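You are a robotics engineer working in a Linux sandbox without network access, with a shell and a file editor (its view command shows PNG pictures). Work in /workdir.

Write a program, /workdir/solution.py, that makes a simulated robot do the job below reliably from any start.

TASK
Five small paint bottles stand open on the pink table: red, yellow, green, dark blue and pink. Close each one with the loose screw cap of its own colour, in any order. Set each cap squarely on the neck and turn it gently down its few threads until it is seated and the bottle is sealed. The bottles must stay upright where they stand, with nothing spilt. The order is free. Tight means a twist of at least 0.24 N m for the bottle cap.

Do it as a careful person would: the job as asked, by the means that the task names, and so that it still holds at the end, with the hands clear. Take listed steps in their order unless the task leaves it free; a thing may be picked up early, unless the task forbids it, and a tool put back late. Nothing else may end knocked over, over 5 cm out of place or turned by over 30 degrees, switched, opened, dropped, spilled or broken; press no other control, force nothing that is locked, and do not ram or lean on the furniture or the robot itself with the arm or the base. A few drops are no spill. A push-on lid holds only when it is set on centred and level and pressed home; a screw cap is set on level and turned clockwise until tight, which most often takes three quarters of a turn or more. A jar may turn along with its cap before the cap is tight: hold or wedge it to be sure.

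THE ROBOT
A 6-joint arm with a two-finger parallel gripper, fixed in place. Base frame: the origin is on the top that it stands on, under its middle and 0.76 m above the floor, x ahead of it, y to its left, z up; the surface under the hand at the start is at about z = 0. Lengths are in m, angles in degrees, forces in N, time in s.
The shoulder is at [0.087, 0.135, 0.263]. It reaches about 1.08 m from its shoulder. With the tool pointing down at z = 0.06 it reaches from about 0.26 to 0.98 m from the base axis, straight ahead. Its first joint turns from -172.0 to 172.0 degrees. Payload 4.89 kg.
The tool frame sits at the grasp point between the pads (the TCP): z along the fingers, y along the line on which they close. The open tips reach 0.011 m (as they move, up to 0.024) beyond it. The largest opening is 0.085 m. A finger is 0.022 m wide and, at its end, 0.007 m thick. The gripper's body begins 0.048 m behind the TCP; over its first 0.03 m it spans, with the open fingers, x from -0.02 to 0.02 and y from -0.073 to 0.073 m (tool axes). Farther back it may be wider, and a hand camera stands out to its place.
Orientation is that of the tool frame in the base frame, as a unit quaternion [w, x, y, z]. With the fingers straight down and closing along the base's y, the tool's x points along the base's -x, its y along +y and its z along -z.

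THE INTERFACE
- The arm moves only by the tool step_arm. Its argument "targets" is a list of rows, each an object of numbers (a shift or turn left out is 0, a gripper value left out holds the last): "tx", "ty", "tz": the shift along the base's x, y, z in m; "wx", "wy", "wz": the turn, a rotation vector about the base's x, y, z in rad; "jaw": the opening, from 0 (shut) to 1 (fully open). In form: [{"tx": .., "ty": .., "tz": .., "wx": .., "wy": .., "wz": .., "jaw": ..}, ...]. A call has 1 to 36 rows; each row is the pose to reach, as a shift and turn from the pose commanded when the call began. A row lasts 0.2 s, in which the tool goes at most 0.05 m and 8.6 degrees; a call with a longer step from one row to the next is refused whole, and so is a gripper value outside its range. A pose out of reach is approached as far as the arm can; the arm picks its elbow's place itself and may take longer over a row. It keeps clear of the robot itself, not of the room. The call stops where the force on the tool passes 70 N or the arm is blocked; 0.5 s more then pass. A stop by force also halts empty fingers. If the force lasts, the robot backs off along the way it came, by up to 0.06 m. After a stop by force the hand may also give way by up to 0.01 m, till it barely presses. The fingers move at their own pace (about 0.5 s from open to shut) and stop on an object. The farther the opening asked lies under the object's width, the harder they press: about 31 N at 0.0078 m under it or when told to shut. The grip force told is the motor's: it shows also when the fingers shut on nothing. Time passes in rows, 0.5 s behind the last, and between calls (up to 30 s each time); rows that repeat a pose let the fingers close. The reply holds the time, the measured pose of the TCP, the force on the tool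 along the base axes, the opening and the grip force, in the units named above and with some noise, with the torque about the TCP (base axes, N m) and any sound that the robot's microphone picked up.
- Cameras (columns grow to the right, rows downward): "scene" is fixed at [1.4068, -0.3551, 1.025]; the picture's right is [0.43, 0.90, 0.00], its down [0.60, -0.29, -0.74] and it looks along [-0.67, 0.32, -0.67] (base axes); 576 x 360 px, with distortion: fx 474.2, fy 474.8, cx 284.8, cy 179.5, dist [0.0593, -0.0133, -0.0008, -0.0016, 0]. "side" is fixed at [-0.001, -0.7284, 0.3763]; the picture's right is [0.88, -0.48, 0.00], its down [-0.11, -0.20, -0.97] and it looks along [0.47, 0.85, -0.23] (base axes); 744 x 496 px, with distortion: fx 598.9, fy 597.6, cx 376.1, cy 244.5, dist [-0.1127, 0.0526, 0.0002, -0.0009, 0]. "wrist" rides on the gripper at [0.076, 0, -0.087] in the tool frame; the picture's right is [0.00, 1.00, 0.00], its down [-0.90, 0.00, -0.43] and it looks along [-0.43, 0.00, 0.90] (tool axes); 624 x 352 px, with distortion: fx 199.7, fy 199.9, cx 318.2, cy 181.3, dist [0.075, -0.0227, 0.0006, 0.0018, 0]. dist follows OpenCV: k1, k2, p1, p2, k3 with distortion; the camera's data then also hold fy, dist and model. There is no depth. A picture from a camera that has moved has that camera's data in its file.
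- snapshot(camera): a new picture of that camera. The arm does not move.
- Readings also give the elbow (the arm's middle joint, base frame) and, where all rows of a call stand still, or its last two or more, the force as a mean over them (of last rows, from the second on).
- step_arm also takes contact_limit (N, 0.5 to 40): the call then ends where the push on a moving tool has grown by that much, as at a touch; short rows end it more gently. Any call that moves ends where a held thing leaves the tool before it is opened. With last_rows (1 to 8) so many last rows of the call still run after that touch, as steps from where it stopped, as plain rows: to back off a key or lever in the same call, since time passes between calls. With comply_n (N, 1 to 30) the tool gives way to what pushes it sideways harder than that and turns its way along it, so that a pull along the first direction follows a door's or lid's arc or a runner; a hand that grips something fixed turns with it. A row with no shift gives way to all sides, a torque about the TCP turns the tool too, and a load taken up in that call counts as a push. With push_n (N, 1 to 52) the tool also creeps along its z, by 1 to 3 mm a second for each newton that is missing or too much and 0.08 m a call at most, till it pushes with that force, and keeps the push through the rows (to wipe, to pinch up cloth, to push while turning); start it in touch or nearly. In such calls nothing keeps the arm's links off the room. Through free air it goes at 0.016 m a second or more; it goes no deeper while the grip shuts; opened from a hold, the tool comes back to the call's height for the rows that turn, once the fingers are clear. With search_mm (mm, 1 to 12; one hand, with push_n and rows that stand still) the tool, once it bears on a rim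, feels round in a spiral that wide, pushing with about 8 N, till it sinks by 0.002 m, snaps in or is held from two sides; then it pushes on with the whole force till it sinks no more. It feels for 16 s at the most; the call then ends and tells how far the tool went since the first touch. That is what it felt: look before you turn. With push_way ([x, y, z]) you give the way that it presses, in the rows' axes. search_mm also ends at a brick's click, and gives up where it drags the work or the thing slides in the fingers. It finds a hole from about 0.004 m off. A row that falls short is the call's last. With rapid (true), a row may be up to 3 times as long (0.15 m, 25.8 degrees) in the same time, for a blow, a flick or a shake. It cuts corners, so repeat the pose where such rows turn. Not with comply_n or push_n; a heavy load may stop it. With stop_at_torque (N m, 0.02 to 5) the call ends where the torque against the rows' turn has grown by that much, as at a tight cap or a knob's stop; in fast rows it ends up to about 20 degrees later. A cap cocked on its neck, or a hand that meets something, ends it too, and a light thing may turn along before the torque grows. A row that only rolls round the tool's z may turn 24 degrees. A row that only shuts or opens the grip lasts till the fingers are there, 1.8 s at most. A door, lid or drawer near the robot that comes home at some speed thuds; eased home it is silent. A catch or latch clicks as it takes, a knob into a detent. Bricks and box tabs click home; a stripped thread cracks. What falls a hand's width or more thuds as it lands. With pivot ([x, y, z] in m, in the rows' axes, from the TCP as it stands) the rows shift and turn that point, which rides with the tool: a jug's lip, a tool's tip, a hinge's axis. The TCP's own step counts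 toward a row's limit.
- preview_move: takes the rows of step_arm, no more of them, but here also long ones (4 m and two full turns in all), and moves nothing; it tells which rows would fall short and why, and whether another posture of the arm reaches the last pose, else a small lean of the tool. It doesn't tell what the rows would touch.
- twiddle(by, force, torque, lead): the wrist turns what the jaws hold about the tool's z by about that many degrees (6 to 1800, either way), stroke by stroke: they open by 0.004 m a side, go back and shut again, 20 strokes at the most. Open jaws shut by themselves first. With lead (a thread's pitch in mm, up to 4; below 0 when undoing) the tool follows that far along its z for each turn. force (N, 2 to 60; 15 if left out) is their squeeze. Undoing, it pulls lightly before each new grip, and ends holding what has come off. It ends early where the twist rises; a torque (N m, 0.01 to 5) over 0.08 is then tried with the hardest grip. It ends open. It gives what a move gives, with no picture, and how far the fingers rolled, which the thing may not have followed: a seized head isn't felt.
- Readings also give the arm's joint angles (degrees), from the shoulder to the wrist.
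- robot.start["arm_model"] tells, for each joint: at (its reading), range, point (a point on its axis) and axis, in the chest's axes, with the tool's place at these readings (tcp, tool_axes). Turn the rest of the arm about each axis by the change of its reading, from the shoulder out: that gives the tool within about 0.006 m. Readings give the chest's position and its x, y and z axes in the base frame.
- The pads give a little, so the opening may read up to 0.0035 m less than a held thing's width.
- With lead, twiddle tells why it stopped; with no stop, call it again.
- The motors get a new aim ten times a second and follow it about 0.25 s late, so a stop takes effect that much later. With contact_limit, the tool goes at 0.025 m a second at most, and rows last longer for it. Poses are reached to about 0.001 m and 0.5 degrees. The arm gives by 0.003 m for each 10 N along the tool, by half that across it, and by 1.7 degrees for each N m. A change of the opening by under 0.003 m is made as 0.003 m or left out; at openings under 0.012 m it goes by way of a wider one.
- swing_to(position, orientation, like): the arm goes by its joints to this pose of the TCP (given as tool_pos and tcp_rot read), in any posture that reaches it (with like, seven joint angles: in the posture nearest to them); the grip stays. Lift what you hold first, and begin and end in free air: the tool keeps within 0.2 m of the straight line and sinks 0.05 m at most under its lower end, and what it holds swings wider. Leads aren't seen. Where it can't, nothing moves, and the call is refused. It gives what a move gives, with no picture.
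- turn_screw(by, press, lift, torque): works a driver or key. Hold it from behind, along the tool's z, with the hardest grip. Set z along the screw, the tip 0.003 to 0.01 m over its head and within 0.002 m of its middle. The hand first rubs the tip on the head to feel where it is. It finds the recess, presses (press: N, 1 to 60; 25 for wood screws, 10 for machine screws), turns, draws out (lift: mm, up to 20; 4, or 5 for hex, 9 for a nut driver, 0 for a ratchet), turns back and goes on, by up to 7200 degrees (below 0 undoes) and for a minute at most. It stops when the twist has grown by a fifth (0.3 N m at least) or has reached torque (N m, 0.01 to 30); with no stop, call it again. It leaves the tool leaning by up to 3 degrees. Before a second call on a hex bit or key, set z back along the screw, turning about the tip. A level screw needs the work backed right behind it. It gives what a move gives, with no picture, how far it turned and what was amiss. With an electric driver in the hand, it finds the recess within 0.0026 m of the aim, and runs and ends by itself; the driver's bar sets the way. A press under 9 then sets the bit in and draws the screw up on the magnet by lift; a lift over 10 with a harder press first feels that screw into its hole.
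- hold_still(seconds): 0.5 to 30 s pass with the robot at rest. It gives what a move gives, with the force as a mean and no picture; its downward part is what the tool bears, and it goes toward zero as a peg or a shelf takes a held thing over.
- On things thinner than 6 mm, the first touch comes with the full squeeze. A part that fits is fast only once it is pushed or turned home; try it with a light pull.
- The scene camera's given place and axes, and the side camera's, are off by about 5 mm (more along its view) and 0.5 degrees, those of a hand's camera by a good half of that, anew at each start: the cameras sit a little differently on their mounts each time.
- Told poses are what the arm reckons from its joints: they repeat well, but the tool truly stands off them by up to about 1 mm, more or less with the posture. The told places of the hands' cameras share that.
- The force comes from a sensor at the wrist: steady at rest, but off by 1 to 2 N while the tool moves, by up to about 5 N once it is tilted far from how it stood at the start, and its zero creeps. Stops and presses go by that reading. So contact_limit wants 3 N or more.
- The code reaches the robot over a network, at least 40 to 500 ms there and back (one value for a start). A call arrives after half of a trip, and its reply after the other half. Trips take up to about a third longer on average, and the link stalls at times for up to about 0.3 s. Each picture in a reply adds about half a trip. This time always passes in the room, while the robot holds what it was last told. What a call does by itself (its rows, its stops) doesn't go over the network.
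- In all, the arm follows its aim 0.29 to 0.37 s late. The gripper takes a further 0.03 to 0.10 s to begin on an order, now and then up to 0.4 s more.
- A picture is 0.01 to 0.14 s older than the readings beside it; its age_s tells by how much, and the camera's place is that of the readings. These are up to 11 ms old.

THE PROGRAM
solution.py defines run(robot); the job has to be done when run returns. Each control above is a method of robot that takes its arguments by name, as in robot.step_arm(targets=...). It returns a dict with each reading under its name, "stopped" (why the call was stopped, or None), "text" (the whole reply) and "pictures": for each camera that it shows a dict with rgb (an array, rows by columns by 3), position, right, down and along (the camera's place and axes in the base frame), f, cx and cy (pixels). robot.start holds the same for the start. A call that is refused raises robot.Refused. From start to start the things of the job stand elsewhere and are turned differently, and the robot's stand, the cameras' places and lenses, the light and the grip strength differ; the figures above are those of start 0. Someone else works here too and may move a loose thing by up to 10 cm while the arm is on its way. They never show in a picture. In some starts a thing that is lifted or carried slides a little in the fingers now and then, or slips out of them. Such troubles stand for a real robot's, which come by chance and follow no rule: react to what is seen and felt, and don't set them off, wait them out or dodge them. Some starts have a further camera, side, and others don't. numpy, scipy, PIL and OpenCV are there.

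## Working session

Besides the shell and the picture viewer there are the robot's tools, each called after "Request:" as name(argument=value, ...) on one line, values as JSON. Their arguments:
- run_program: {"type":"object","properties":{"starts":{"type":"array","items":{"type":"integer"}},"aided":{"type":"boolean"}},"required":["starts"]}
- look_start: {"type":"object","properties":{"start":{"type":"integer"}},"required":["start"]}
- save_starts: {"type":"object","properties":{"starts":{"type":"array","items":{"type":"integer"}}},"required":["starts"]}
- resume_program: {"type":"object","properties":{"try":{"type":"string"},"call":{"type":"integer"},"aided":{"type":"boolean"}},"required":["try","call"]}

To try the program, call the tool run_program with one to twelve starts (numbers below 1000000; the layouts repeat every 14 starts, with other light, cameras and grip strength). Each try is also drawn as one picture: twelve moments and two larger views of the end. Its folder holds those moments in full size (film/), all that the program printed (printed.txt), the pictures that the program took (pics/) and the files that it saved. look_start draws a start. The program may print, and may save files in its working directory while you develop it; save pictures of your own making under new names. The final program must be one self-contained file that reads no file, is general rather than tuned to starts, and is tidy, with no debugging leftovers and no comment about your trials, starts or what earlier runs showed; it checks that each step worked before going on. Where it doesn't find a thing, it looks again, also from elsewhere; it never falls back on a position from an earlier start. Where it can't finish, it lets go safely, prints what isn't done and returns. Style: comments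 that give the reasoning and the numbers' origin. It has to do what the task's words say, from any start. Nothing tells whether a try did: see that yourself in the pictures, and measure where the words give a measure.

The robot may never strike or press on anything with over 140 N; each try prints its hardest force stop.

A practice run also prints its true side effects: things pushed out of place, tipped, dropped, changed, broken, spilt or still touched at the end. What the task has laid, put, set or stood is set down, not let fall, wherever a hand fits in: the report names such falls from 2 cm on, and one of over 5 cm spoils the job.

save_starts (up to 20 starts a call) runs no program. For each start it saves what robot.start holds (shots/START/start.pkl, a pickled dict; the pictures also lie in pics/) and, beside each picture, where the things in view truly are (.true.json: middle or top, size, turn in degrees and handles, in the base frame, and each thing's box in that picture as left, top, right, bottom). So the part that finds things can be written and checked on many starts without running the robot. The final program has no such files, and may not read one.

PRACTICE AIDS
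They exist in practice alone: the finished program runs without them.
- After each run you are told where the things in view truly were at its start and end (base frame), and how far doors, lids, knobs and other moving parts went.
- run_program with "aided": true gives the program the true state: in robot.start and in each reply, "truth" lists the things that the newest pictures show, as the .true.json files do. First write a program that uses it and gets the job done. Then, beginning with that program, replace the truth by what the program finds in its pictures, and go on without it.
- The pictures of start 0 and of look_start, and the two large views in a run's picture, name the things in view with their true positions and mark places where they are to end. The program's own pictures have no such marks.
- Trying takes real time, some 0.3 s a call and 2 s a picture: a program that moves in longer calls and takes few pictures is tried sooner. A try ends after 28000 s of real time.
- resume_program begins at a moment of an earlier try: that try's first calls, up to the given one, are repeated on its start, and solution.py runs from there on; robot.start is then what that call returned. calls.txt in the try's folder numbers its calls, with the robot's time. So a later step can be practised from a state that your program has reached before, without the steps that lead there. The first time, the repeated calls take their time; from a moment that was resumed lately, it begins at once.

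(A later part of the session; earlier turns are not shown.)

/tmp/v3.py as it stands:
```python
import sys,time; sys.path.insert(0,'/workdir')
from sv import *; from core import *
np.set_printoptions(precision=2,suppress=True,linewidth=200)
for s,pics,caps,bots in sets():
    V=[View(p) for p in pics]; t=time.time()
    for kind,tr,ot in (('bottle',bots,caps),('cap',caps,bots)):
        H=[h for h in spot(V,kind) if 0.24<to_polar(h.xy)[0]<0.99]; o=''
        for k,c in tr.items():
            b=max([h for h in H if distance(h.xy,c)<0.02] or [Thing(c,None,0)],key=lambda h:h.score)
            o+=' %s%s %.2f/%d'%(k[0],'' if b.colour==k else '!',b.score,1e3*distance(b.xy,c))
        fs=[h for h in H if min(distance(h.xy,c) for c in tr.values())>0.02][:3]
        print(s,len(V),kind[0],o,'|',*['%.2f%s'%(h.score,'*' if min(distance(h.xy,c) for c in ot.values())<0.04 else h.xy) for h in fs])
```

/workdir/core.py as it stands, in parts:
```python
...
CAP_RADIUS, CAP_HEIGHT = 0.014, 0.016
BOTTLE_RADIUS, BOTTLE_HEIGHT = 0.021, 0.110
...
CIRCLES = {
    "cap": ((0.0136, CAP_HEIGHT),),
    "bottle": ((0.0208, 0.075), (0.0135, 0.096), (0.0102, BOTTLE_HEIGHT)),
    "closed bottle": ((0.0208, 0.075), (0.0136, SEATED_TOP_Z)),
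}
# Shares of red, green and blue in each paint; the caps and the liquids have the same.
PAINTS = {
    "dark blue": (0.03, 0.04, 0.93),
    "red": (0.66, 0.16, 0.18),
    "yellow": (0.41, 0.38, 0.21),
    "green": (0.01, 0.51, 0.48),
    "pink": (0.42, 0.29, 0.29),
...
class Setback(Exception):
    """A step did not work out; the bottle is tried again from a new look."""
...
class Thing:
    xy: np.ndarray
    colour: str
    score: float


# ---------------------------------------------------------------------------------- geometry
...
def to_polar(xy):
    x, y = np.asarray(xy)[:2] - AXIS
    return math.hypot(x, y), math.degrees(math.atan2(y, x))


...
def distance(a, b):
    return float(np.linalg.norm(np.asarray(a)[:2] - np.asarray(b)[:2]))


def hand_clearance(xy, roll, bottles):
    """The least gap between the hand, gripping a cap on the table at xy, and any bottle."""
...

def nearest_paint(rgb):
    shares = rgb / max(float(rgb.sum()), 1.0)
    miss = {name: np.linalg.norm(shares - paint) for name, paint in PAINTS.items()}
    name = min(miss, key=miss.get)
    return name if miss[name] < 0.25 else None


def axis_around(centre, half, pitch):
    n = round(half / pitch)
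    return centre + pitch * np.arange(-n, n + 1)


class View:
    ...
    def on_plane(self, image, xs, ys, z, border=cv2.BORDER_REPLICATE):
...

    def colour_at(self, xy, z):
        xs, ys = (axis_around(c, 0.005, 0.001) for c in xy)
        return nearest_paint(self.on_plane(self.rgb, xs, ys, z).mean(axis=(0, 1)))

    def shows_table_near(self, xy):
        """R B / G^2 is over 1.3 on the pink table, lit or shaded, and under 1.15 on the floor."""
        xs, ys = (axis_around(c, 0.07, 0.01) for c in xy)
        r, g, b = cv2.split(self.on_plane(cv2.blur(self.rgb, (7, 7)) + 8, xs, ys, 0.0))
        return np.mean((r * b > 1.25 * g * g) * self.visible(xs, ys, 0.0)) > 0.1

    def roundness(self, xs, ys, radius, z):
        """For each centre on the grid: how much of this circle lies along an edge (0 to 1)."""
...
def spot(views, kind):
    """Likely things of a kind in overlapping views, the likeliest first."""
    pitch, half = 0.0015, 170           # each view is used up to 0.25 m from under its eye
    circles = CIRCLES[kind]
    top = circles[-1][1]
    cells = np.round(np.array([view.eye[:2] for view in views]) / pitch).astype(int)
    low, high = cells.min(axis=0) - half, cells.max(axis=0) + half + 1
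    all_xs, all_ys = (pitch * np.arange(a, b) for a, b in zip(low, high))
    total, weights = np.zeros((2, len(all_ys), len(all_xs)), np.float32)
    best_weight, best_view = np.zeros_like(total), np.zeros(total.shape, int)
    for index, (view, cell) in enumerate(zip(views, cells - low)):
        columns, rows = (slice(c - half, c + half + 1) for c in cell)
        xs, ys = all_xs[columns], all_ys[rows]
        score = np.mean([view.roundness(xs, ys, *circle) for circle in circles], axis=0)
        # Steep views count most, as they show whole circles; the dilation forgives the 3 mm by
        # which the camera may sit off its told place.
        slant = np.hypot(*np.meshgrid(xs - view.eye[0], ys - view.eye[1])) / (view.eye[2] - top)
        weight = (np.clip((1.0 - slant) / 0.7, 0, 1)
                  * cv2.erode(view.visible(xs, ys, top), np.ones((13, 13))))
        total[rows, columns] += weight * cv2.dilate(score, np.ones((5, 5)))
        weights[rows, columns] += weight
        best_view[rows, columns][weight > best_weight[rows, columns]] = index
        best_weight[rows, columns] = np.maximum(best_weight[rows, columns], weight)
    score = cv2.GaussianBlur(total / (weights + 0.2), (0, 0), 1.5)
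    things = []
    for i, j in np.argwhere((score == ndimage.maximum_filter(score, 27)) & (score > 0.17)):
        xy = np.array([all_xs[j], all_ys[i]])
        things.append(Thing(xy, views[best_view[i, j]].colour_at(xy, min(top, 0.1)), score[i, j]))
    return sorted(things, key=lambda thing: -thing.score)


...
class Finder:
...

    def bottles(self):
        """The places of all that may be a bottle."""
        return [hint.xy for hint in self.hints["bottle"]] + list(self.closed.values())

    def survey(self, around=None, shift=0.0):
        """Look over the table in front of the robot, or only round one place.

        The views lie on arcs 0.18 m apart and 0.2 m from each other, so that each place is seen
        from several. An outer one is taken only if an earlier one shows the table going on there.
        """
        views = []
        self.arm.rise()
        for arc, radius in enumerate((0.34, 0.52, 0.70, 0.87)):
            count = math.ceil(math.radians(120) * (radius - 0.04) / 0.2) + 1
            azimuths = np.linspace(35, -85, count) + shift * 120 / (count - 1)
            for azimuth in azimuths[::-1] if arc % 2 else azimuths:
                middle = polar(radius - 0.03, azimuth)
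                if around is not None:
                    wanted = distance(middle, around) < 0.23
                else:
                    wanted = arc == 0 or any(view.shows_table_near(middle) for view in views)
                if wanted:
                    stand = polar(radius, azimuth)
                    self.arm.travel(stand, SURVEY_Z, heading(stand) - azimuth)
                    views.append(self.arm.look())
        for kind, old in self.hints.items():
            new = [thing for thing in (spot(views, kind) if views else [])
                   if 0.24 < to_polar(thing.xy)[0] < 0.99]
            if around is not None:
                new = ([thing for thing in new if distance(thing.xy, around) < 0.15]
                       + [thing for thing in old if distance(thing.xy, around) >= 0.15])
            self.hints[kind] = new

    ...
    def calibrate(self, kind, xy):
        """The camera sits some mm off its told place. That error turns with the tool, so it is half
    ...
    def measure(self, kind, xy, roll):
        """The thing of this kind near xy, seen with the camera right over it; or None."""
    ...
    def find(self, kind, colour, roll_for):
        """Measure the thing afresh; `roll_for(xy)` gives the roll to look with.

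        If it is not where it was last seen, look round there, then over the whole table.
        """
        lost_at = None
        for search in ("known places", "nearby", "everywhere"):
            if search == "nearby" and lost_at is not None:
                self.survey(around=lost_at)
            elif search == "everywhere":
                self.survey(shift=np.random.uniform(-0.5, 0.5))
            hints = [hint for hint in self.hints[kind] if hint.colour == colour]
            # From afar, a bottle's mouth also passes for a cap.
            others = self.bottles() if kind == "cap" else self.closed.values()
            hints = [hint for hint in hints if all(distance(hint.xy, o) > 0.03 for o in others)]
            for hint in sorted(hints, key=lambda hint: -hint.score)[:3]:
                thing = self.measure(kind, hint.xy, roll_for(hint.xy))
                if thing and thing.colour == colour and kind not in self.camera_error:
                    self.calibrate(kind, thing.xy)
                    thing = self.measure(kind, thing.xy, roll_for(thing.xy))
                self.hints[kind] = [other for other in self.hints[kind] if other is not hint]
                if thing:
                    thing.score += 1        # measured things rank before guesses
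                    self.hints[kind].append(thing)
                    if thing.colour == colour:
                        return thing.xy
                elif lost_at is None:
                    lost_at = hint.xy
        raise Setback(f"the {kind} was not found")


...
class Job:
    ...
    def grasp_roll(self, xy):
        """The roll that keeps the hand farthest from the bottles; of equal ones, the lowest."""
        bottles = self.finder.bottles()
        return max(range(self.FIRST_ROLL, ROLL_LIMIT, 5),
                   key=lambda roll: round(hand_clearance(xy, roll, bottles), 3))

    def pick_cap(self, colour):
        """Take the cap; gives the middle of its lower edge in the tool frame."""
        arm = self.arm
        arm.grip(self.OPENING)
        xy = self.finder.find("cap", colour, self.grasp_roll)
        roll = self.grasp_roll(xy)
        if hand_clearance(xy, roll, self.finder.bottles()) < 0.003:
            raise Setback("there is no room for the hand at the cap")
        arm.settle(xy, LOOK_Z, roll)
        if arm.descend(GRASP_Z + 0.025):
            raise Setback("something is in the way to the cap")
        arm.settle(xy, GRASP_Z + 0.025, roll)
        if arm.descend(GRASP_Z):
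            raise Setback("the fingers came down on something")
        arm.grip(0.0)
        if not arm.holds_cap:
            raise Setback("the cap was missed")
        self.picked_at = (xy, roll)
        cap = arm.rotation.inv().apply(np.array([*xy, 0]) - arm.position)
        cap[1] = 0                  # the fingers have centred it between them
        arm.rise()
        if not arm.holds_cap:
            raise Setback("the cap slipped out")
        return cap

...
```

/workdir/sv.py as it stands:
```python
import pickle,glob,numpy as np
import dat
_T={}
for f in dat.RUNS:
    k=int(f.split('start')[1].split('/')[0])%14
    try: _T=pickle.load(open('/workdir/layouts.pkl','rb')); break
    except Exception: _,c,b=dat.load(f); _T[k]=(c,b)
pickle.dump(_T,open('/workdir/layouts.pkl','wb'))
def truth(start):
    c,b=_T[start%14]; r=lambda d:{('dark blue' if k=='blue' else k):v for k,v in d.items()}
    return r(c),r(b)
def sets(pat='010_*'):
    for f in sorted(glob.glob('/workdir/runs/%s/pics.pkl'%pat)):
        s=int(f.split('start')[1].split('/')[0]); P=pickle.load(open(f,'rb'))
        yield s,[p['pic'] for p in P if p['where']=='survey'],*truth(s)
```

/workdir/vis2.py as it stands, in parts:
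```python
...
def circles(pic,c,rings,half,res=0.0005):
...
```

```bash
cd /workdir; python3 - <<'E'
s=open('core.py').read()
def rep(a,b):
    global s
    assert s.count(a)==1,(s.count(a),a); s=s.replace(a,b)
rep('''# Shares of red''','''# From afar and aslant, a bottle also shows its foot; and, unlike a cup, it has no wide circle at
# the height of its neck. The third number is the circle's weight.
OUTLINES = {
    "cap": ((0.0136, CAP_HEIGHT, 0.6),),
    "bottle": ((0.0208, 0.003, 1 / 3), (0.0208, 0.075, 1 / 3), (0.0102, BOTTLE_HEIGHT, 1 / 3),
               (0.0208, 0.103, -1 / 3)),
}
# Shares of red''')
rep('''def nearest_paint(rgb):
    shares = rgb / max(float(rgb.sum()), 1.0)
    miss = {name: np.linalg.norm(shares - paint) for name, paint in PAINTS.items()}
    name = min(miss, key=miss.get)
    return name if miss[name] < 0.25 else None


''','')
rep('''    def colour_at(self, xy, z):
        xs, ys = (axis_around(c, 0.005, 0.001) for c in xy)
        return nearest_paint(self.on_plane(self.rgb, xs, ys, z).mean(axis=(0, 1)))
''','''    def colour_at(self, xy, z):
        """The paint that most pixels round xy are nearest to. The table and the clear plastic
        pass for pink too, so a vote for pink counts less."""
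        xs, ys = (axis_around(c, 0.008, 0.001) for c in xy)
        pixels = self.on_plane(cv2.blur(self.rgb, (3, 3)), xs, ys, z).reshape(-1, 1, 3)
        shares = pixels / np.maximum(pixels.sum(axis=2, keepdims=True), 1)
        nearest = np.linalg.norm(shares - np.array(list(PAINTS.values())), axis=2).argmin(axis=1)
        votes = dict(zip(PAINTS, np.bincount(nearest, minlength=len(PAINTS))))
        votes["pink"] /= 3
        return max(votes, key=votes.get)
''')
rep('''    circles = CIRCLES[kind]
    top = circles[-1][1]
''','''    top = CIRCLES[kind][-1][1]
''')
rep("score = np.mean([view.roundness(xs, ys, *circle) for circle in circles], axis=0)","score = sum(share * view.roundness(xs, ys, radius, z) for radius, z, share in OUTLINES[kind])")
rep("(score > 0.17)","(score > 0.16)")
rep("(0.34, 0.52, 0.70, 0.87)","(0.34, 0.53, 0.72, 0.92)")
rep("arcs 0.18 m apart and 0.2 m from each other","arcs, about 0.2 m from each other")
rep('''if 0.24 < to_polar(thing.xy)[0] < 0.99]''','''if 0.24 < to_polar(thing.xy)[0] < 0.99 and -100 < to_polar(thing.xy)[1] < 45]''')
a=s.index('        lost_at = None'); b=s.index('        raise Setback(f"the {kind} was not found")')
s=s[:a]+'''        lost_at = None
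        for search, tries in (("known places", 1), ("nearby", 3), ("everywhere", 6)):
            if search == "nearby" and lost_at is not None:
                self.survey(around=lost_at)
            elif search == "everywhere":
                self.survey(shift=np.random.uniform(-0.5, 0.5))
            # A colour seen from afar may be wrong, so such hints are kept, behind the others.
            hints = [hint for hint in self.hints[kind]
                     if (hint.colour == colour or not hint.measured)
                     and all(distance(hint.xy, xy) > 0.03 for xy in self.closed.values())]
            hints.sort(key=lambda hint: -hint.score * (1 if hint.colour == colour else 0.6))
            for hint in hints[:tries]:
                thing = self.measure(kind, hint.xy, roll_for(hint.xy))
                if thing and kind not in self.camera_error:
                    self.calibrate(kind, thing.xy)
                    thing = self.measure(kind, thing.xy, roll_for(thing.xy))
                self.hints[kind] = [other for other in self.hints[kind] if other is not hint]
                if thing is None:
                    lost_at = hint.xy
                    continue
                self.hints[kind].append(Thing(thing.xy, thing.colour, 1.0, measured=True))
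                if thing.colour == colour:
                    return thing.xy
'''+s[b:]
rep('''    score: float
''','''    score: float
    measured: bool = False
''')
rep('''        bottles = self.finder.bottles()
        return max''','''        bottles = self.finder.bottles(xy)
        return max''')
rep("hand_clearance(xy, roll, self.finder.bottles())","hand_clearance(xy, roll, self.finder.bottles(xy))")
rep('''    def bottles(self):
        """The places of all that may be a bottle."""
        return [hint.xy for hint in self.hints["bottle"]] + list(self.closed.values())
''','''    def bottles(self, cap):
        """The places of all that may be a bottle beside this cap."""
        places = [hint.xy for hint in self.hints["bottle"]] + list(self.closed.values())
        return [xy for xy in places if distance(xy, cap) > 0.025]
''')
open('core.py','w').write(s)
E
python3 /tmp/v3.py; cat core.py shim.py > solution.py
```

```text
41 24 b  g 0.30/3 r 0.26/5 y 0.30/3 d 0.27/4 p! 0.00/0 | 0.25[0.24 0.22] 0.22[0.37 0.34] 0.22[0.55 0.37]
41 24 c  d 0.38/5 r 0.31/4 y 0.30/5 g 0.35/5 p 0.24/5 | 0.22[0.63 0.57] 0.18[0.21 0.33] 0.18[0.25 0.23]
42 21 b  g 0.37/4 r 0.31/4 y! 0.29/4 d 0.37/4 p 0.25/4 | 0.30[0.51 0.41] 0.19[0.32 0.39] 0.19[0.2  0.27]
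42 21 c  d 0.40/3 r 0.30/4 y 0.33/4 g 0.38/3 p 0.28/4 | 0.26[0.33 0.39] 0.21[0.58 0.6 ] 0.21*
43 21 b  g 0.34/5 r 0.29/5 y 0.29/4 d 0.29/7 p 0.25/4 | 0.19[0.31 0.34] 0.19[0.36 0.4 ] 0.16[0.16 0.23]
43 21 c  d 0.41/5 r 0.31/4 y 0.31/5 g 0.37/5 p 0.24/5 | 0.22[0.55 0.57] 0.20[0.17 0.23] 0.19[0.48 0.37]
44 24 b  g 0.35/3 r 0.27/1 y 0.24/2 d 0.28/2 p 0.24/3 | 0.26[0.24 0.22] 0.24[0.56 0.37] 0.21[0.38 0.35]
44 24 c  d 0.36/1 r 0.30/1 y 0.33/0 g 0.34/2 p 0.22/3 | 0.24[0.63 0.57] 0.18[0.25 0.24] 0.18[0.56 0.38]
45 21 b  g 0.32/1 r 0.35/2 y 0.30/2 d 0.37/2 p 0.32/2 | 0.23[0.49 0.38] 0.18[0.3  0.35] 0.18[0.37 0.4 ]
45 21 c  d 0.42/3 r 0.32/2 y 0.34/2 g 0.38/2 p 0.27/2 | 0.23[0.56 0.57] 0.20[0.45 0.47] 0.19*
46 24 b  g 0.28/3 r 0.23/4 y 0.27/2 d 0.33/3 p 0.24/2 | 0.24[0.34 0.31] 0.23[0.52 0.34] 0.20[0.26 0.26]
46 24 c  d 0.39/3 r 0.30/3 y 0.26/2 g 0.37/4 p 0.25/3 | 0.22[0.59 0.53] 0.20* 0.17[0.24 0.36]
47 21 b  g 0.37/1 r 0.23/2 y 0.31/0 d 0.34/0 p 0.28/1 | 0.21[0.49 0.38] 0.20[0.3  0.33] 0.18[0.17 0.23]
47 21 c  d 0.41/1 r 0.31/1 y 0.31/0 g 0.36/0 p 0.27/0 | 0.25[0.56 0.57] 0.21* 0.20[0.49 0.38]
48 21 b  g 0.28/2 r 0.32/2 y 0.27/1 d 0.31/3 p 0.31/1 | 0.20[0.49 0.38] 0.18[0.45 0.45] 0.17[0.17 0.23]
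48 21 c  d 0.41/2 r 0.31/2 y 0.31/1 g 0.36/2 p 0.27/2 | 0.22[0.56 0.57] 0.19[0.48 0.37] 0.18[0.44 0.47]
49 21 b  g 0.36/4 r 0.32/4 y 0.31/4 d 0.35/4 p 0.24/4 | 0.23[0.49 0.38] 0.18[0.37 0.41] 0.18*
49 21 c  d 0.40/3 r 0.32/2 y 0.33/3 g 0.34/4 p 0.26/3 | 0.23[0.56 0.57] 0.19[0.49 0.38] 0.19[0.44 0.48]
50 21 b  g 0.27/0 r 0.33/2 y 0.29/1 d 0.29/1 p 0.25/1 | 0.20[0.49 0.38] 0.20[0.37 0.4 ] 0.20[0.3  0.33]
50 21 c  d 0.40/0 r 0.30/1 y 0.34/2 g 0.36/2 p 0.23/1 | 0.23[0.56 0.57] 0.18[0.14 0.33] 0.18[0.48 0.38]
51 21 b  g 0.28/3 r 0.29/1 y 0.29/2 d 0.33/2 p 0.29/3 | 0.20[0.49 0.38] 0.19[0.3  0.33] 0.19[0.36 0.4 ]
51 21 c  d 0.41/3 r 0.31/2 y 0.33/3 g 0.37/3 p 0.23/3 | 0.24[0.56 0.57] 0.19[0.48 0.37] 0.17[0.14 0.34]
52 21 b  g 0.38/2 r 0.33/3 y! 0.22/3 d 0.34/2 p 0.27/2 | 0.21[0.3  0.33] 0.18[0.49 0.38] 0.18[0.36 0.4 ]
52 21 c  d 0.40/3 r 0.31/2 y 0.35/2 g 0.37/2 p 0.26/2 | 0.24[0.56 0.57] 0.19* 0.18[0.48 0.38]
```

Request:
run_program(starts=[42], aided=true)

```text
start 42: the program ran to its end; ended at 1282 s after 665 calls; force stops 5, the hardest at 97 N; side effects: red bottle/cap on the floor; picture: runs/011_start42/film.png
truly, at the start (base frame, m): bottle of green watercolour middle [0.665, -0.165, 0.055], turned -72.0 degrees; bottle of red watercolour middle [0.516, -0.028, 0.055], turned -11.0 degrees; bottle of yellow watercolour middle [0.619, -0.016, 0.055], turned 68.0 degrees; bottle of dark blue watercolour middle [0.317, -0.125, 0.055], turned -22.0 degrees; bottle of pink watercolour middle [0.868, 0.156, 0.055], turned -159.0 degrees; spare paper cup middle [0.516, 0.41, 0.029], turned 65.0 degrees; blank scalloped card middle [0.632, 0.352, 0.001], turned -155.0 degrees; needle guard middle [0.677, 0.257, 0.005], turned -42.0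 degrees; lab beaker middle [0.605, 0.499, 0.048], turned 75.0 degrees; yellow-hub syringe middle [0.703, 0.286, 0.005], turned -42.0 degrees; cup of pink water middle [0.474, 0.495, 0.029], turned -127.0 degrees; cup of green water middle [0.396, 0.453, 0.029], turned -174.0 degrees; yellow-hub syringe plunger middle [0.741, 0.328, 0.007], slid to 0.0255 (shut 0.0, open 0.053); green-hub syringe middle [0.725, 0.257, 0.005], turned -49.0 degrees; bottle cap middle [0.369, 0.55, 0.106], turned 41.0 degrees; green-hub syringe plunger middle [0.749, 0.277, 0.006], slid to -0.0 (shut 0.0, open 0.053)
truly, at the end (base frame, m): bottle of green watercolour middle [0.661, -0.164, 0.055], turned -99.0 degrees; bottle of red watercolour middle [0.516, -0.037, 0.055], turned -71.0 degrees; bottle of yellow watercolour middle [0.62, -0.017, 0.055], turned 15.0 degrees; bottle of dark blue watercolour middle [0.318, -0.127, 0.055], turned -23.0 degrees; bottle of pink watercolour middle [0.869, 0.155, 0.055], turned 151.0 degrees; bottle cap middle [0.318, -0.127, 0.106], turned -165.0 degrees; innermost cup of the lying stack middle [0.26, -0.002, 0.03], turned -13.0 degrees; stacked paper cup middle [0.261, 0.003, 0.029], turned 175.0 degrees; stacked paper cup middle [0.262, 0.009, 0.028], turned 154.0 degrees; stacked paper cup middle [0.263, 0.014, 0.027], turned -20.0 degrees; stacked paper cup middle [0.264, 0.02, 0.027], turned -5.0 degrees; blue-hub syringe middle [0.227, -0.199, 0.005], turned 149.0 degrees; stacked paper cup middle [0.265, 0.025, 0.026], turned -159.0 degrees; stacked paper cup middle [0.266, 0.03, 0.025], turned 169.0 degrees; cocktail stick middle [0.156, -0.157, 0.001], turned 145.0 degrees; blue-hub syringe plunger middle [0.195, -0.253, 0.007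], slid to 0.0306 (shut 0.0, open 0.053)
truly, parts that move: yellow-hub syringe plunger slides from 0 (shut) to 53 (open) mm: 25.5 at the start, 25.5 to 25.5 on the way, 25.5 at the end; green-hub syringe plunger slides from 0 (shut) to 53 (open) mm: -0 at the start, -0 to -0 on the way, -0 at the end; blue-hub syringe plunger slides from 0 (shut) to 53 (open) mm: 30.6 at the start, 30.6 to 30.6 on the way, 30.6 at the end; turntable plate turns from 0 (shut) to 360 (open) degrees: -0 at the start, -0 to -0 on the way, -0 at the end
Setback at the dark blue bottle: the press on the cap was cut short.
The red bottle is closed and tight.
Setback at the yellow bottle: the cap did not get tight.
Setback at the green bottle: the cap did not slip over the neck.
Setback at the pink bottle: the cap did not slip over the neck.
Setback at the dark blue bottle: the press on the cap was cut short.
The yellow bottle is closed and tight.
The green bottle is closed and tight.
Setback at the pink bottle: the cap did not slip over the neck.
Setback at the dark blue bottle: the press on the cap was cut short.
Setback at the pink bottle: the cap did not get tight.
Setback at the dark blue bottle: the press on the cap was cut short.
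The pink bottle is closed and tight.
Setback at the dark blue bottle: the press on the cap was cut short.
Not done: the dark blue bottle (the press on the cap was cut short).
```

```bash
cd /workdir; grep -v -e survey runs/011_start42/log.txt | sed -e 's/, /,/g' | awk '/run_down|tighten|set_on|>>/' | head -62 | cut -c1-250
```

```text
83 set_on/travel t 170.9 d[27.9 -69.8 0.3] [0.317,-0.1259,0.1607] lean 0.3 -0.0 roll -160.4 F [0.8,0.7,0.6] T [-0.09,0.12,0.01] w 0.0272 35.4   | bot [0.317,-0.125,0.055] -22/0 | cap [0.317,-0.125,0.141] 51/0
84 set_on/settle/travel t 172.4 d[0.2 0.1 -15.1] [0.318,-0.1253,0.1454] lean -0.3 0.2 roll -159.5 F [0.1,1.4,1.7] T [-0.19,0.02,0.01] w 0.0272 36.2   | bot [0.317,-0.125,0.055] -22/0 | cap [0.317,-0.125,0.126] 51/0
85 set_on/settle t 173.6 d[-0.8 -0.5 0.2] [0.3173,-0.126,0.1453] lean 0.2 0.0 roll -159.9 F [0.4,0.3,1.5] T [-0.04,0.06,0.01] w 0.0272 35.8   | bot [0.317,-0.125,0.055] -22/0 | cap [0.317,-0.126,0.126] 51/0
86 set_on/descend t 176.6 d[0.0 0.0 -23.3] [0.3167,-0.126,0.1282] lean 0.2 0.0 roll -160.0 F [-0.5,1.6,2.8] T [-0.09,0.05,0.02] w 0.0272 35.9 stopped in row 11: the force on the tool changed by as much as was ask  | bot [0.317,-0.126,0.055] -21/0 | c
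87 run_down t 179.1 d[0.0 0.0 0.0] [0.3171,-0.1266,0.1281] lean -0.2 -0.0 roll -160.3 F [-1.56,2.34,13.44] T [0.08,0.02,0.02] w 0.0272 35.4   | bot [0.317,-0.126,0.055] -20/0 | cap [0.317,-0.126,0.109] 52/0
88 run_down t 183.5 d[0.0 0.0 0.0] [0.3167,-0.1264,0.1269] lean -0.3 0.0 roll -52.0 F [-1.8,2.3,16.9] T [0.22,0.13,0.03] w 0.0272 35.5   | bot [0.317,-0.126,0.055] -21/0 | cap [0.317,-0.127,0.107] -57/0
89 run_down t 188.0 d[0.0 0.0 0.0] [0.3171,-0.1262,0.1256] lean 0.1 0.3 roll 55.8 F [0.4,2.1,16.1] T [0.07,0.07,0.04] w 0.0272 35.8   | bot [0.317,-0.127,0.055] -23/0 | cap [0.317,-0.127,0.106] -165/0
90 run_down t 190.3 d[0.0 0.0 0.0] [0.317,-0.1261,0.1256] lean 0.1 0.3 roll 55.9 F [0.37,0.44,2.52] T [-0.05,0.04,0.01] w 0.0272 35.4   | bot [0.317,-0.127,0.055] -23/0 | cap [0.317,-0.127,0.106] -165/0
91 run_down/grip t 192.2 d[0.0 0.0 0.0] [0.3171,-0.1262,0.1256] lean 0.1 0.3 roll 55.9 F [0.28,0.3,0.87] T [-0.05,0.03,0.01] w 0.0504 0.0   | bot [0.317,-0.126,0.055] -23/0 | cap [0.317,-0.126,0.106] -165/0
92 run_down/rise t 193.4 d[0.0 0.0 44.4] [0.3167,-0.1258,0.1704] lean 0.1 0.3 roll 55.8 F [0.1,0.9,0.9] T [-0.11,0.01,-0.01] w 0.0504 0.0   | bot [0.317,-0.126,0.055] -23/0 | cap [0.317,-0.126,0.106] -165/0
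96 tighten/grip t 204.6 d[0.0 0.0 0.0] [0.2891,-0.0556,0.16] lean 0.3 0.2 roll -160.4 F [-0.01,-0.16,1.14] T [0.04,-0.05,0.0] w 0.0 28.5  
97 tighten/travel t 206.3 d[28.4 -71.4 0.0] [0.3174,-0.1277,0.1597] lean 0.0 0.0 roll -160.2 F [-0.3,1.0,1.3] T [-0.13,-0.03,0.01] w 0.0 29.6   | bot [0.317,-0.126,0.055] -23/0 | cap [0.317,-0.126,0.106] -165/0
98 tighten/settle/travel t 207.8 d[0.1 0.7 -12.1] [0.3176,-0.1261,0.1477] lean 0.0 -0.2 roll -160.0 F [-0.1,0.3,1.5] T [-0.04,-0.02,0.01] w 0.0 28.8   | bot [0.317,-0.126,0.055] -23/0 | cap [0.317,-0.126,0.106] -165/0
99 tighten/settle t 209.1 d[-0.1 -0.9 -0.1] [0.3172,-0.1272,0.1477] lean 0.0 -0.2 roll -160.2 F [0.2,0.9,1.4] T [-0.12,0.03,0.01] w 0.0 28.4   | bot [0.317,-0.126,0.055] -23/0 | cap [0.317,-0.126,0.106] -165/0
100 tighten t 210.6 d[0.0 0.0 0.0] [0.3172,-0.1272,0.1477] lean 0.0 -0.2 roll -160.2 F [-0.02,0.76,1.55] T [-0.12,0.0,0.01] w 0.0 28.9   | bot [0.317,-0.126,0.055] -23/0 | cap [0.317,-0.126,0.106] -165/0
101 tighten t 212.0 d[0.0 0.0 0.0] [0.3172,-0.1272,0.1477] lean 0.0 -0.2 roll -160.2 F [-0.03,0.72,1.58] T [-0.13,0.01,0.01] w 0.0 28.6   | bot [0.317,-0.126,0.055] -23/0 | cap [0.317,-0.126,0.106] -165/0
102 tighten t 213.5 d[0.0 0.0 0.0] [0.3172,-0.1272,0.1477] lean 0.0 -0.2 roll -160.2 F [-0.06,0.73,1.56] T [-0.1,0.01,0.01] w 0.0 29.2   | bot [0.317,-0.126,0.055] -23/0 | cap [0.317,-0.126,0.106] -165/0
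103 tighten t 214.9 d[0.0 0.0 0.0] [0.3172,-0.1272,0.1477] lean 0.0 -0.2 roll -160.2 F [-0.05,0.74,1.54] T [-0.08,-0.02,0.01] w 0.0 28.6   | bot [0.317,-0.126,0.055] -23/0 | cap [0.317,-0.126,0.106] -165/0
104 tighten/descend t 217.2 d[0.0 0.0 -15.1] [0.3174,-0.1274,0.1379] lean 0.0 0.0 roll -160.2 F [0.0,0.6,2.5] T [-0.04,0.03,0.01] w 0.0 25.8 stopped in row 7: the force on the tool changed by as much as was aske  | bot [0.317,-0.126,0.055] -23/0 | ca
105 tighten t 218.7 d[0.0 0.0 0.0] [0.3174,-0.1274,0.1379] lean 0.0 -0.2 roll -160.2 F [0.09,0.58,2.15] T [-0.04,0.03,0.01] w 0.0 25.2   | bot [0.317,-0.126,0.055] -23/0 | cap [0.317,-0.126,0.106] -165/0
106 tighten t 220.8 d[-0.1 0.1 -2.8] [0.3178,-0.1279,0.1377] lean 0.0 -0.2 roll -160.2 F [-0.78,1.48,10.7] T [0.0,0.08,0.0] w 0.0 25.7   | bot [0.318,-0.127,0.055] -23/0 | cap [0.318,-0.127,0.106] -165/0
107 tighten t 222.8 d[-0.9 1.0 -2.9] [0.3176,-0.1274,0.1375] lean -0.3 -0.0 roll -159.9 F [-1.34,0.51,16.67] T [-0.05,0.06,0.01] w 0.0 25.9   | bot [0.317,-0.126,0.055] -23/0 | cap [0.318,-0.126,0.106] -165/0
108 tighten t 224.9 d[-2.6 1.2 -5.1] [0.3166,-0.1274,0.1375] lean 1.0 -0.2 roll -160.9 F [3.96,0.72,29.74] T [-0.05,0.02,0.0] w 0.0 26.5   | bot [0.317,-0.126,0.055] -23/0 | cap [0.317,-0.126,0.106] -165/0
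109 tighten t 227.0 d[1.6 1.3 -4.6] [0.3175,-0.127,0.1373] lean -0.5 -0.5 roll -159.5 F [-2.17,1.18,44.8] T [0.07,0.13,0.01] w 0.0 25.8   | bot [0.317,-0.126,0.055] -23/0 | cap [0.317,-0.126,0.106] -165/0
110 tighten t 229.1 d[-1.8 0.7 -3.2] [0.3171,-0.127,0.1373] lean 0.4 -0.6 roll -160.1 F [1.05,-0.26,53.32] T [0.09,0.11,0.01] w 0.0 26.0   | bot [0.317,-0.126,0.055] -23/0 | cap [0.317,-0.126,0.106] -165/0
111 tighten t 231.2 d[-0.1 0.1 -3.4] [0.3172,-0.1272,0.137] lean 0.2 -0.1 roll -160.4 F [-0.23,1.98,62.14] T [0.01,0.15,0.01] w 0.0 26.0   | bot [0.317,-0.126,0.055] -23/0 | cap [0.317,-0.126,0.106] -165/0
112 tighten t 233.2 d[-0.1 0.5 -0.1] [0.3173,-0.1272,0.1371] lean 0.0 0.0 roll -160.2 F [1.27,-1.37,61.09] T [-0.12,0.08,0.01] w 0.0 25.7   | bot [0.317,-0.126,0.055] -23/0 | cap [0.317,-0.126,0.106] -165/0
113 tighten t 235.4 d[0.3 -0.7 -0.5] [0.3177,-0.1277,0.138] lean -0.2 -0.3 roll -160.0 F [-0.23,2.73,64.99] T [0.06,0.03,0.0] w 0.0 25.9 stopped in row 6: the force on the tool passed its limit at 84 N (the   | bot [0.318,-0.127,0.055] -23/0 | cap [0
>> Setback at the dark blue bottle: the press on the cap was cut short.
132 set_on/travel t 272.4 d[60.3 -46.0 0.7] [0.5155,-0.0288,0.16] lean 0.3 -0.1 roll -160.0 F [-0.4,1.0,0.6] T [-0.14,-0.05,0.0] w 0.0269 34.0   | bot [0.516,-0.028,0.055] -11/0 | cap [0.515,-0.028,0.152] 61/0
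133 set_on/settle/travel t 273.9 d[0.2 0.1 -15.5] [0.5162,-0.0288,0.1447] lean -0.2 0.2 roll -160.0 F [1.1,0.8,1.4] T [-0.1,0.15,0.01] w 0.0269 33.4   | bot [0.516,-0.028,0.055] -11/0 | cap [0.516,-0.029,0.136] 61/0
134 set_on/settle t 275.1 d[-0.5 0.1 -0.2] [0.5152,-0.0285,0.1447] lean -0.2 0.2 roll -160.0 F [0.7,1.0,1.5] T [-0.13,0.08,0.01] w 0.0269 34.1   | bot [0.516,-0.028,0.055] -11/0 | cap [0.515,-0.028,0.136] 61/0
135 set_on/settle t 276.4 d[0.5 -0.2 -0.2] [0.5164,-0.0288,0.1448] lean 0.3 -0.1 roll -160.0 F [0.6,1.8,1.8] T [-0.25,0.08,0.0] w 0.0269 34.5   | bot [0.516,-0.028,0.055] -11/0 | cap [0.516,-0.029,0.136] 61/0
136 set_on/settle t 277.7 d[-0.7 0.1 -0.3] [0.5155,-0.0285,0.1436] lean -0.4 -0.3 roll -159.7 F [0.4,1.0,1.2] T [-0.13,0.03,0.01] w 0.0269 34.4   | bot [0.516,-0.028,0.055] -11/0 | cap [0.515,-0.028,0.135] 61/1
137 set_on/descend t 280.7 d[0.0 0.0 -22.7] [0.5159,-0.0285,0.1267] lean -0.4 -0.3 roll -159.7 F [0.2,0.4,1.8] T [-0.07,0.03,0.01] w 0.0269 34.3 stopped in row 12: the force on the tool changed by as much as was ask  | bot [0.516,-0.028,0.055] -11/0 
138 run_down t 283.2 d[0.0 0.0 0.0] [0.5167,-0.0291,0.1266] lean 0.1 -0.1 roll -159.9 F [-0.63,1.14,13.42] T [-0.03,-0.16,0.03] w 0.0269 34.2   | bot [0.517,-0.028,0.055] -11/0 | cap [0.516,-0.029,0.118] 62/0
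139 run_down t 287.7 d[0.0 0.0 0.0] [0.5171,-0.0294,0.1282] lean 0.4 -0.5 roll -52.1 F [1.6,0.0,17.0] T [-0.2,0.03,0.02] w 0.0269 34.4   | bot [0.513,-0.034,0.057] -34/8 | cap [0.518,-0.029,0.12] -46/1
140 run_down t 292.2 d[0.0 0.0 0.0] [0.5153,-0.0287,0.1236] lean 0.2 -0.3 roll 55.8 F [0.6,0.2,1.3] T [-0.03,0.06,0.0] w 0.0269 34.1   | bot [0.506,-0.023,0.057] -69/18 | cap [0.516,-0.03,0.115] -154/0
141 run_down t 294.5 d[0.0 0.0 0.0] [0.5153,-0.0287,0.1237] lean 0.2 -0.3 roll 55.8 F [0.56,0.24,1.02] T [-0.03,0.06,0.01] w 0.0269 34.6   | bot [0.506,-0.023,0.057] -69/18 | cap [0.515,-0.03,0.115] -154/0
142 run_down/grip t 296.3 d[0.0 0.0 0.0] [0.5152,-0.0288,0.1245] lean 0.2 -0.3 roll 55.8 F [0.49,0.41,1.31] T [-0.06,0.02,0.0] w 0.0499 0.1   | bot [0.516,-0.037,0.055] -69/0
143 run_down/rise t 297.6 d[0.0 0.0 45.5] [0.5153,-0.029,0.1695] lean 0.2 -0.3 roll 55.8 F [0.4,0.0,1.1] T [0.02,0.05,-0.01] w 0.0499 0.1   | bot [0.516,-0.037,0.055] -69/0 heard: thud,thud
149 tighten/grip t 310.7 d[0.0 0.0 0.0] [0.4561,0.0099,0.1596] lean -0.2 0.1 roll -160.0 F [0.11,1.26,1.4] T [-0.17,-0.02,0.0] w 0.0 28.6  
150 tighten/travel t 312.4 d[60.3 -48.3 0.4] [0.5172,-0.0386,0.1597] lean 0.0 0.0 roll -159.9 F [-0.5,1.1,1.1] T [-0.16,-0.08,0.0] w 0.0 28.3   | bot [0.516,-0.037,0.055] -69/0
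151 tighten/settle/travel t 313.9 d[-0.8 0.2 -12.1] [0.516,-0.038,0.1477] lean 0.1 -0.0 roll -159.9 F [0.7,0.3,1.3] T [-0.04,0.1,0.01] w 0.0 28.9   | bot [0.516,-0.037,0.055] -69/0
152 tighten/settle t 315.1 d[0.4 -0.4 -0.1] [0.5159,-0.038,0.1478] lean 0.1 -0.0 roll -159.9 F [0.7,0.1,1.7] T [0.01,0.09,0.02] w 0.0 28.7   | bot [0.516,-0.037,0.055] -69/0
153 tighten/settle t 316.4 d[0.5 -0.4 -0.2] [0.5169,-0.0387,0.1474] lean -0.4 0.2 roll -160.4 F [0.2,0.6,1.9] T [-0.08,0.02,0.01] w 0.0 28.9   | bot [0.516,-0.037,0.055] -69/0
154 tighten/settle t 317.7 d[-0.5 0.3 0.2] [0.5168,-0.0387,0.1475] lean 0.1 -0.0 roll -159.9 F [0.2,0.6,1.7] T [-0.07,0.01,0.01] w 0.0 28.7   | bot [0.516,-0.037,0.055] -69/0
155 tighten/settle t 319.0 d[-0.4 0.3 0.1] [0.516,-0.0381,0.1476] lean 0.1 -0.0 roll -159.9 F [0.5,0.6,1.6] T [-0.09,0.06,0.0] w 0.0 28.8   | bot [0.516,-0.037,0.055] -69/0
156 tighten t 320.4 d[0.0 0.0 0.0] [0.516,-0.0381,0.1476] lean 0.1 -0.0 roll -159.9 F [0.4,0.81,1.49] T [-0.1,0.08,0.01] w 0.0 28.8   | bot [0.516,-0.037,0.055] -69/0
157 tighten t 321.9 d[0.0 0.0 0.0] [0.516,-0.0381,0.1476] lean 0.1 -0.0 roll -159.9 F [0.38,0.81,1.48] T [-0.11,0.06,0.01] w 0.0 29.2   | bot [0.516,-0.037,0.055] -69/0
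158 tighten t 323.4 d[0.0 0.0 0.0] [0.516,-0.0381,0.1476] lean 0.1 -0.0 roll -159.9 F [0.4,0.82,1.46] T [-0.12,0.02,0.01] w 0.0 29.5   | bot [0.516,-0.037,0.055] -69/0
159 tighten t 324.9 d[0.0 0.0 0.0] [0.516,-0.0381,0.1476] lean 0.1 -0.0 roll -159.9 F [0.39,0.81,1.48] T [-0.09,0.04,0.01] w 0.0 28.9   | bot [0.516,-0.037,0.055] -69/0
160 tighten/descend t 327.5 d[0.0 0.0 -15.0] [0.5159,-0.0379,0.134] lean 0.1 -0.0 roll -159.9 F [0.2,0.3,1.8] T [-0.05,0.01,0.02] w 0.0 29.1 stopped in row 8: the force on the tool changed by as much as was aske  | bot [0.516,-0.037,0.055] -69/0
161 tighten t 329.0 d[0.0 0.0 0.0] [0.5159,-0.038,0.1339] lean 0.1 -0.0 roll -159.9 F [0.03,0.38,1.9] T [-0.06,-0.01,0.02] w 0.0 26.1   | bot [0.516,-0.037,0.055] -69/0
162 tighten t 331.1 d[-0.0 -0.3 -2.9] [0.5164,-0.039,0.1336] lean 0.1 -0.0 roll -160.0 F [-0.08,0.19,8.37] T [0.05,0.11,0.0] w 0.0 25.9   | bot [0.516,-0.037,0.055] -69/0
163 tighten t 333.2 d[-0.6 0.7 -4.9] [0.5164,-0.039,0.1333] lean 0.2 -0.1 roll -160.0 F [-1.98,0.45,19.41] T [0.07,0.14,0.01] w 0.0 25.4   | bot [0.516,-0.037,0.055] -69/0
164 tighten t 335.2 d[-2.5 1.4 -4.5] [0.5159,-0.0387,0.1331] lean 0.7 -0.1 roll -160.0 F [2.62,-2.02,30.78] T [0.06,0.1,0.0] w 0.0 26.2   | bot [0.515,-0.037,0.055] -69/0
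165 tighten t 337.3 d[0.2 -0.1 -4.6] [0.5162,-0.0388,0.1329] lean -0.1 -0.2 roll -159.8 F [0.12,-0.65,41.17] T [-0.07,0.11,0.0] w 0.0 26.2   | bot [0.516,-0.037,0.055] -69/0
166 tighten t 339.4 d[-1.3 0.7 -5.3] [0.5161,-0.0387,0.1326] lean 0.1 -0.1 roll -159.8 F [-0.68,-0.73,53.78] T [-0.06,0.17,0.0] w 0.0 26.0   | bot [0.516,-0.037,0.055] -69/0
167 tighten t 341.5 d[-1.3 0.4 -3.7] [0.5161,-0.0387,0.1324] lean 0.1 -0.1 roll -159.8 F [1.51,-2.19,63.15] T [-0.09,0.1,0.01] w 0.0 25.8   | bot [0.516,-0.037,0.055] -69/0
168 tighten t 343.6 d[0.4 -0.6 0.3] [0.5162,-0.0387,0.1324] lean -0.1 -0.1 roll -159.8 F [-0.36,-1.07,61.7] T [-0.1,0.05,0.01] w 0.0 26.4   | bot [0.516,-0.037,0.055] -69/0
169 tighten t 345.7 d[-0.6 -0.1 -0.3] [0.516,-0.039,0.1324] lean 0.4 0.5 roll -160.3 F [-0.05,1.3,64.15] T [0.03,0.07,0.01] w 0.0 26.0   | bot [0.516,-0.037,0.055] -69/0
```

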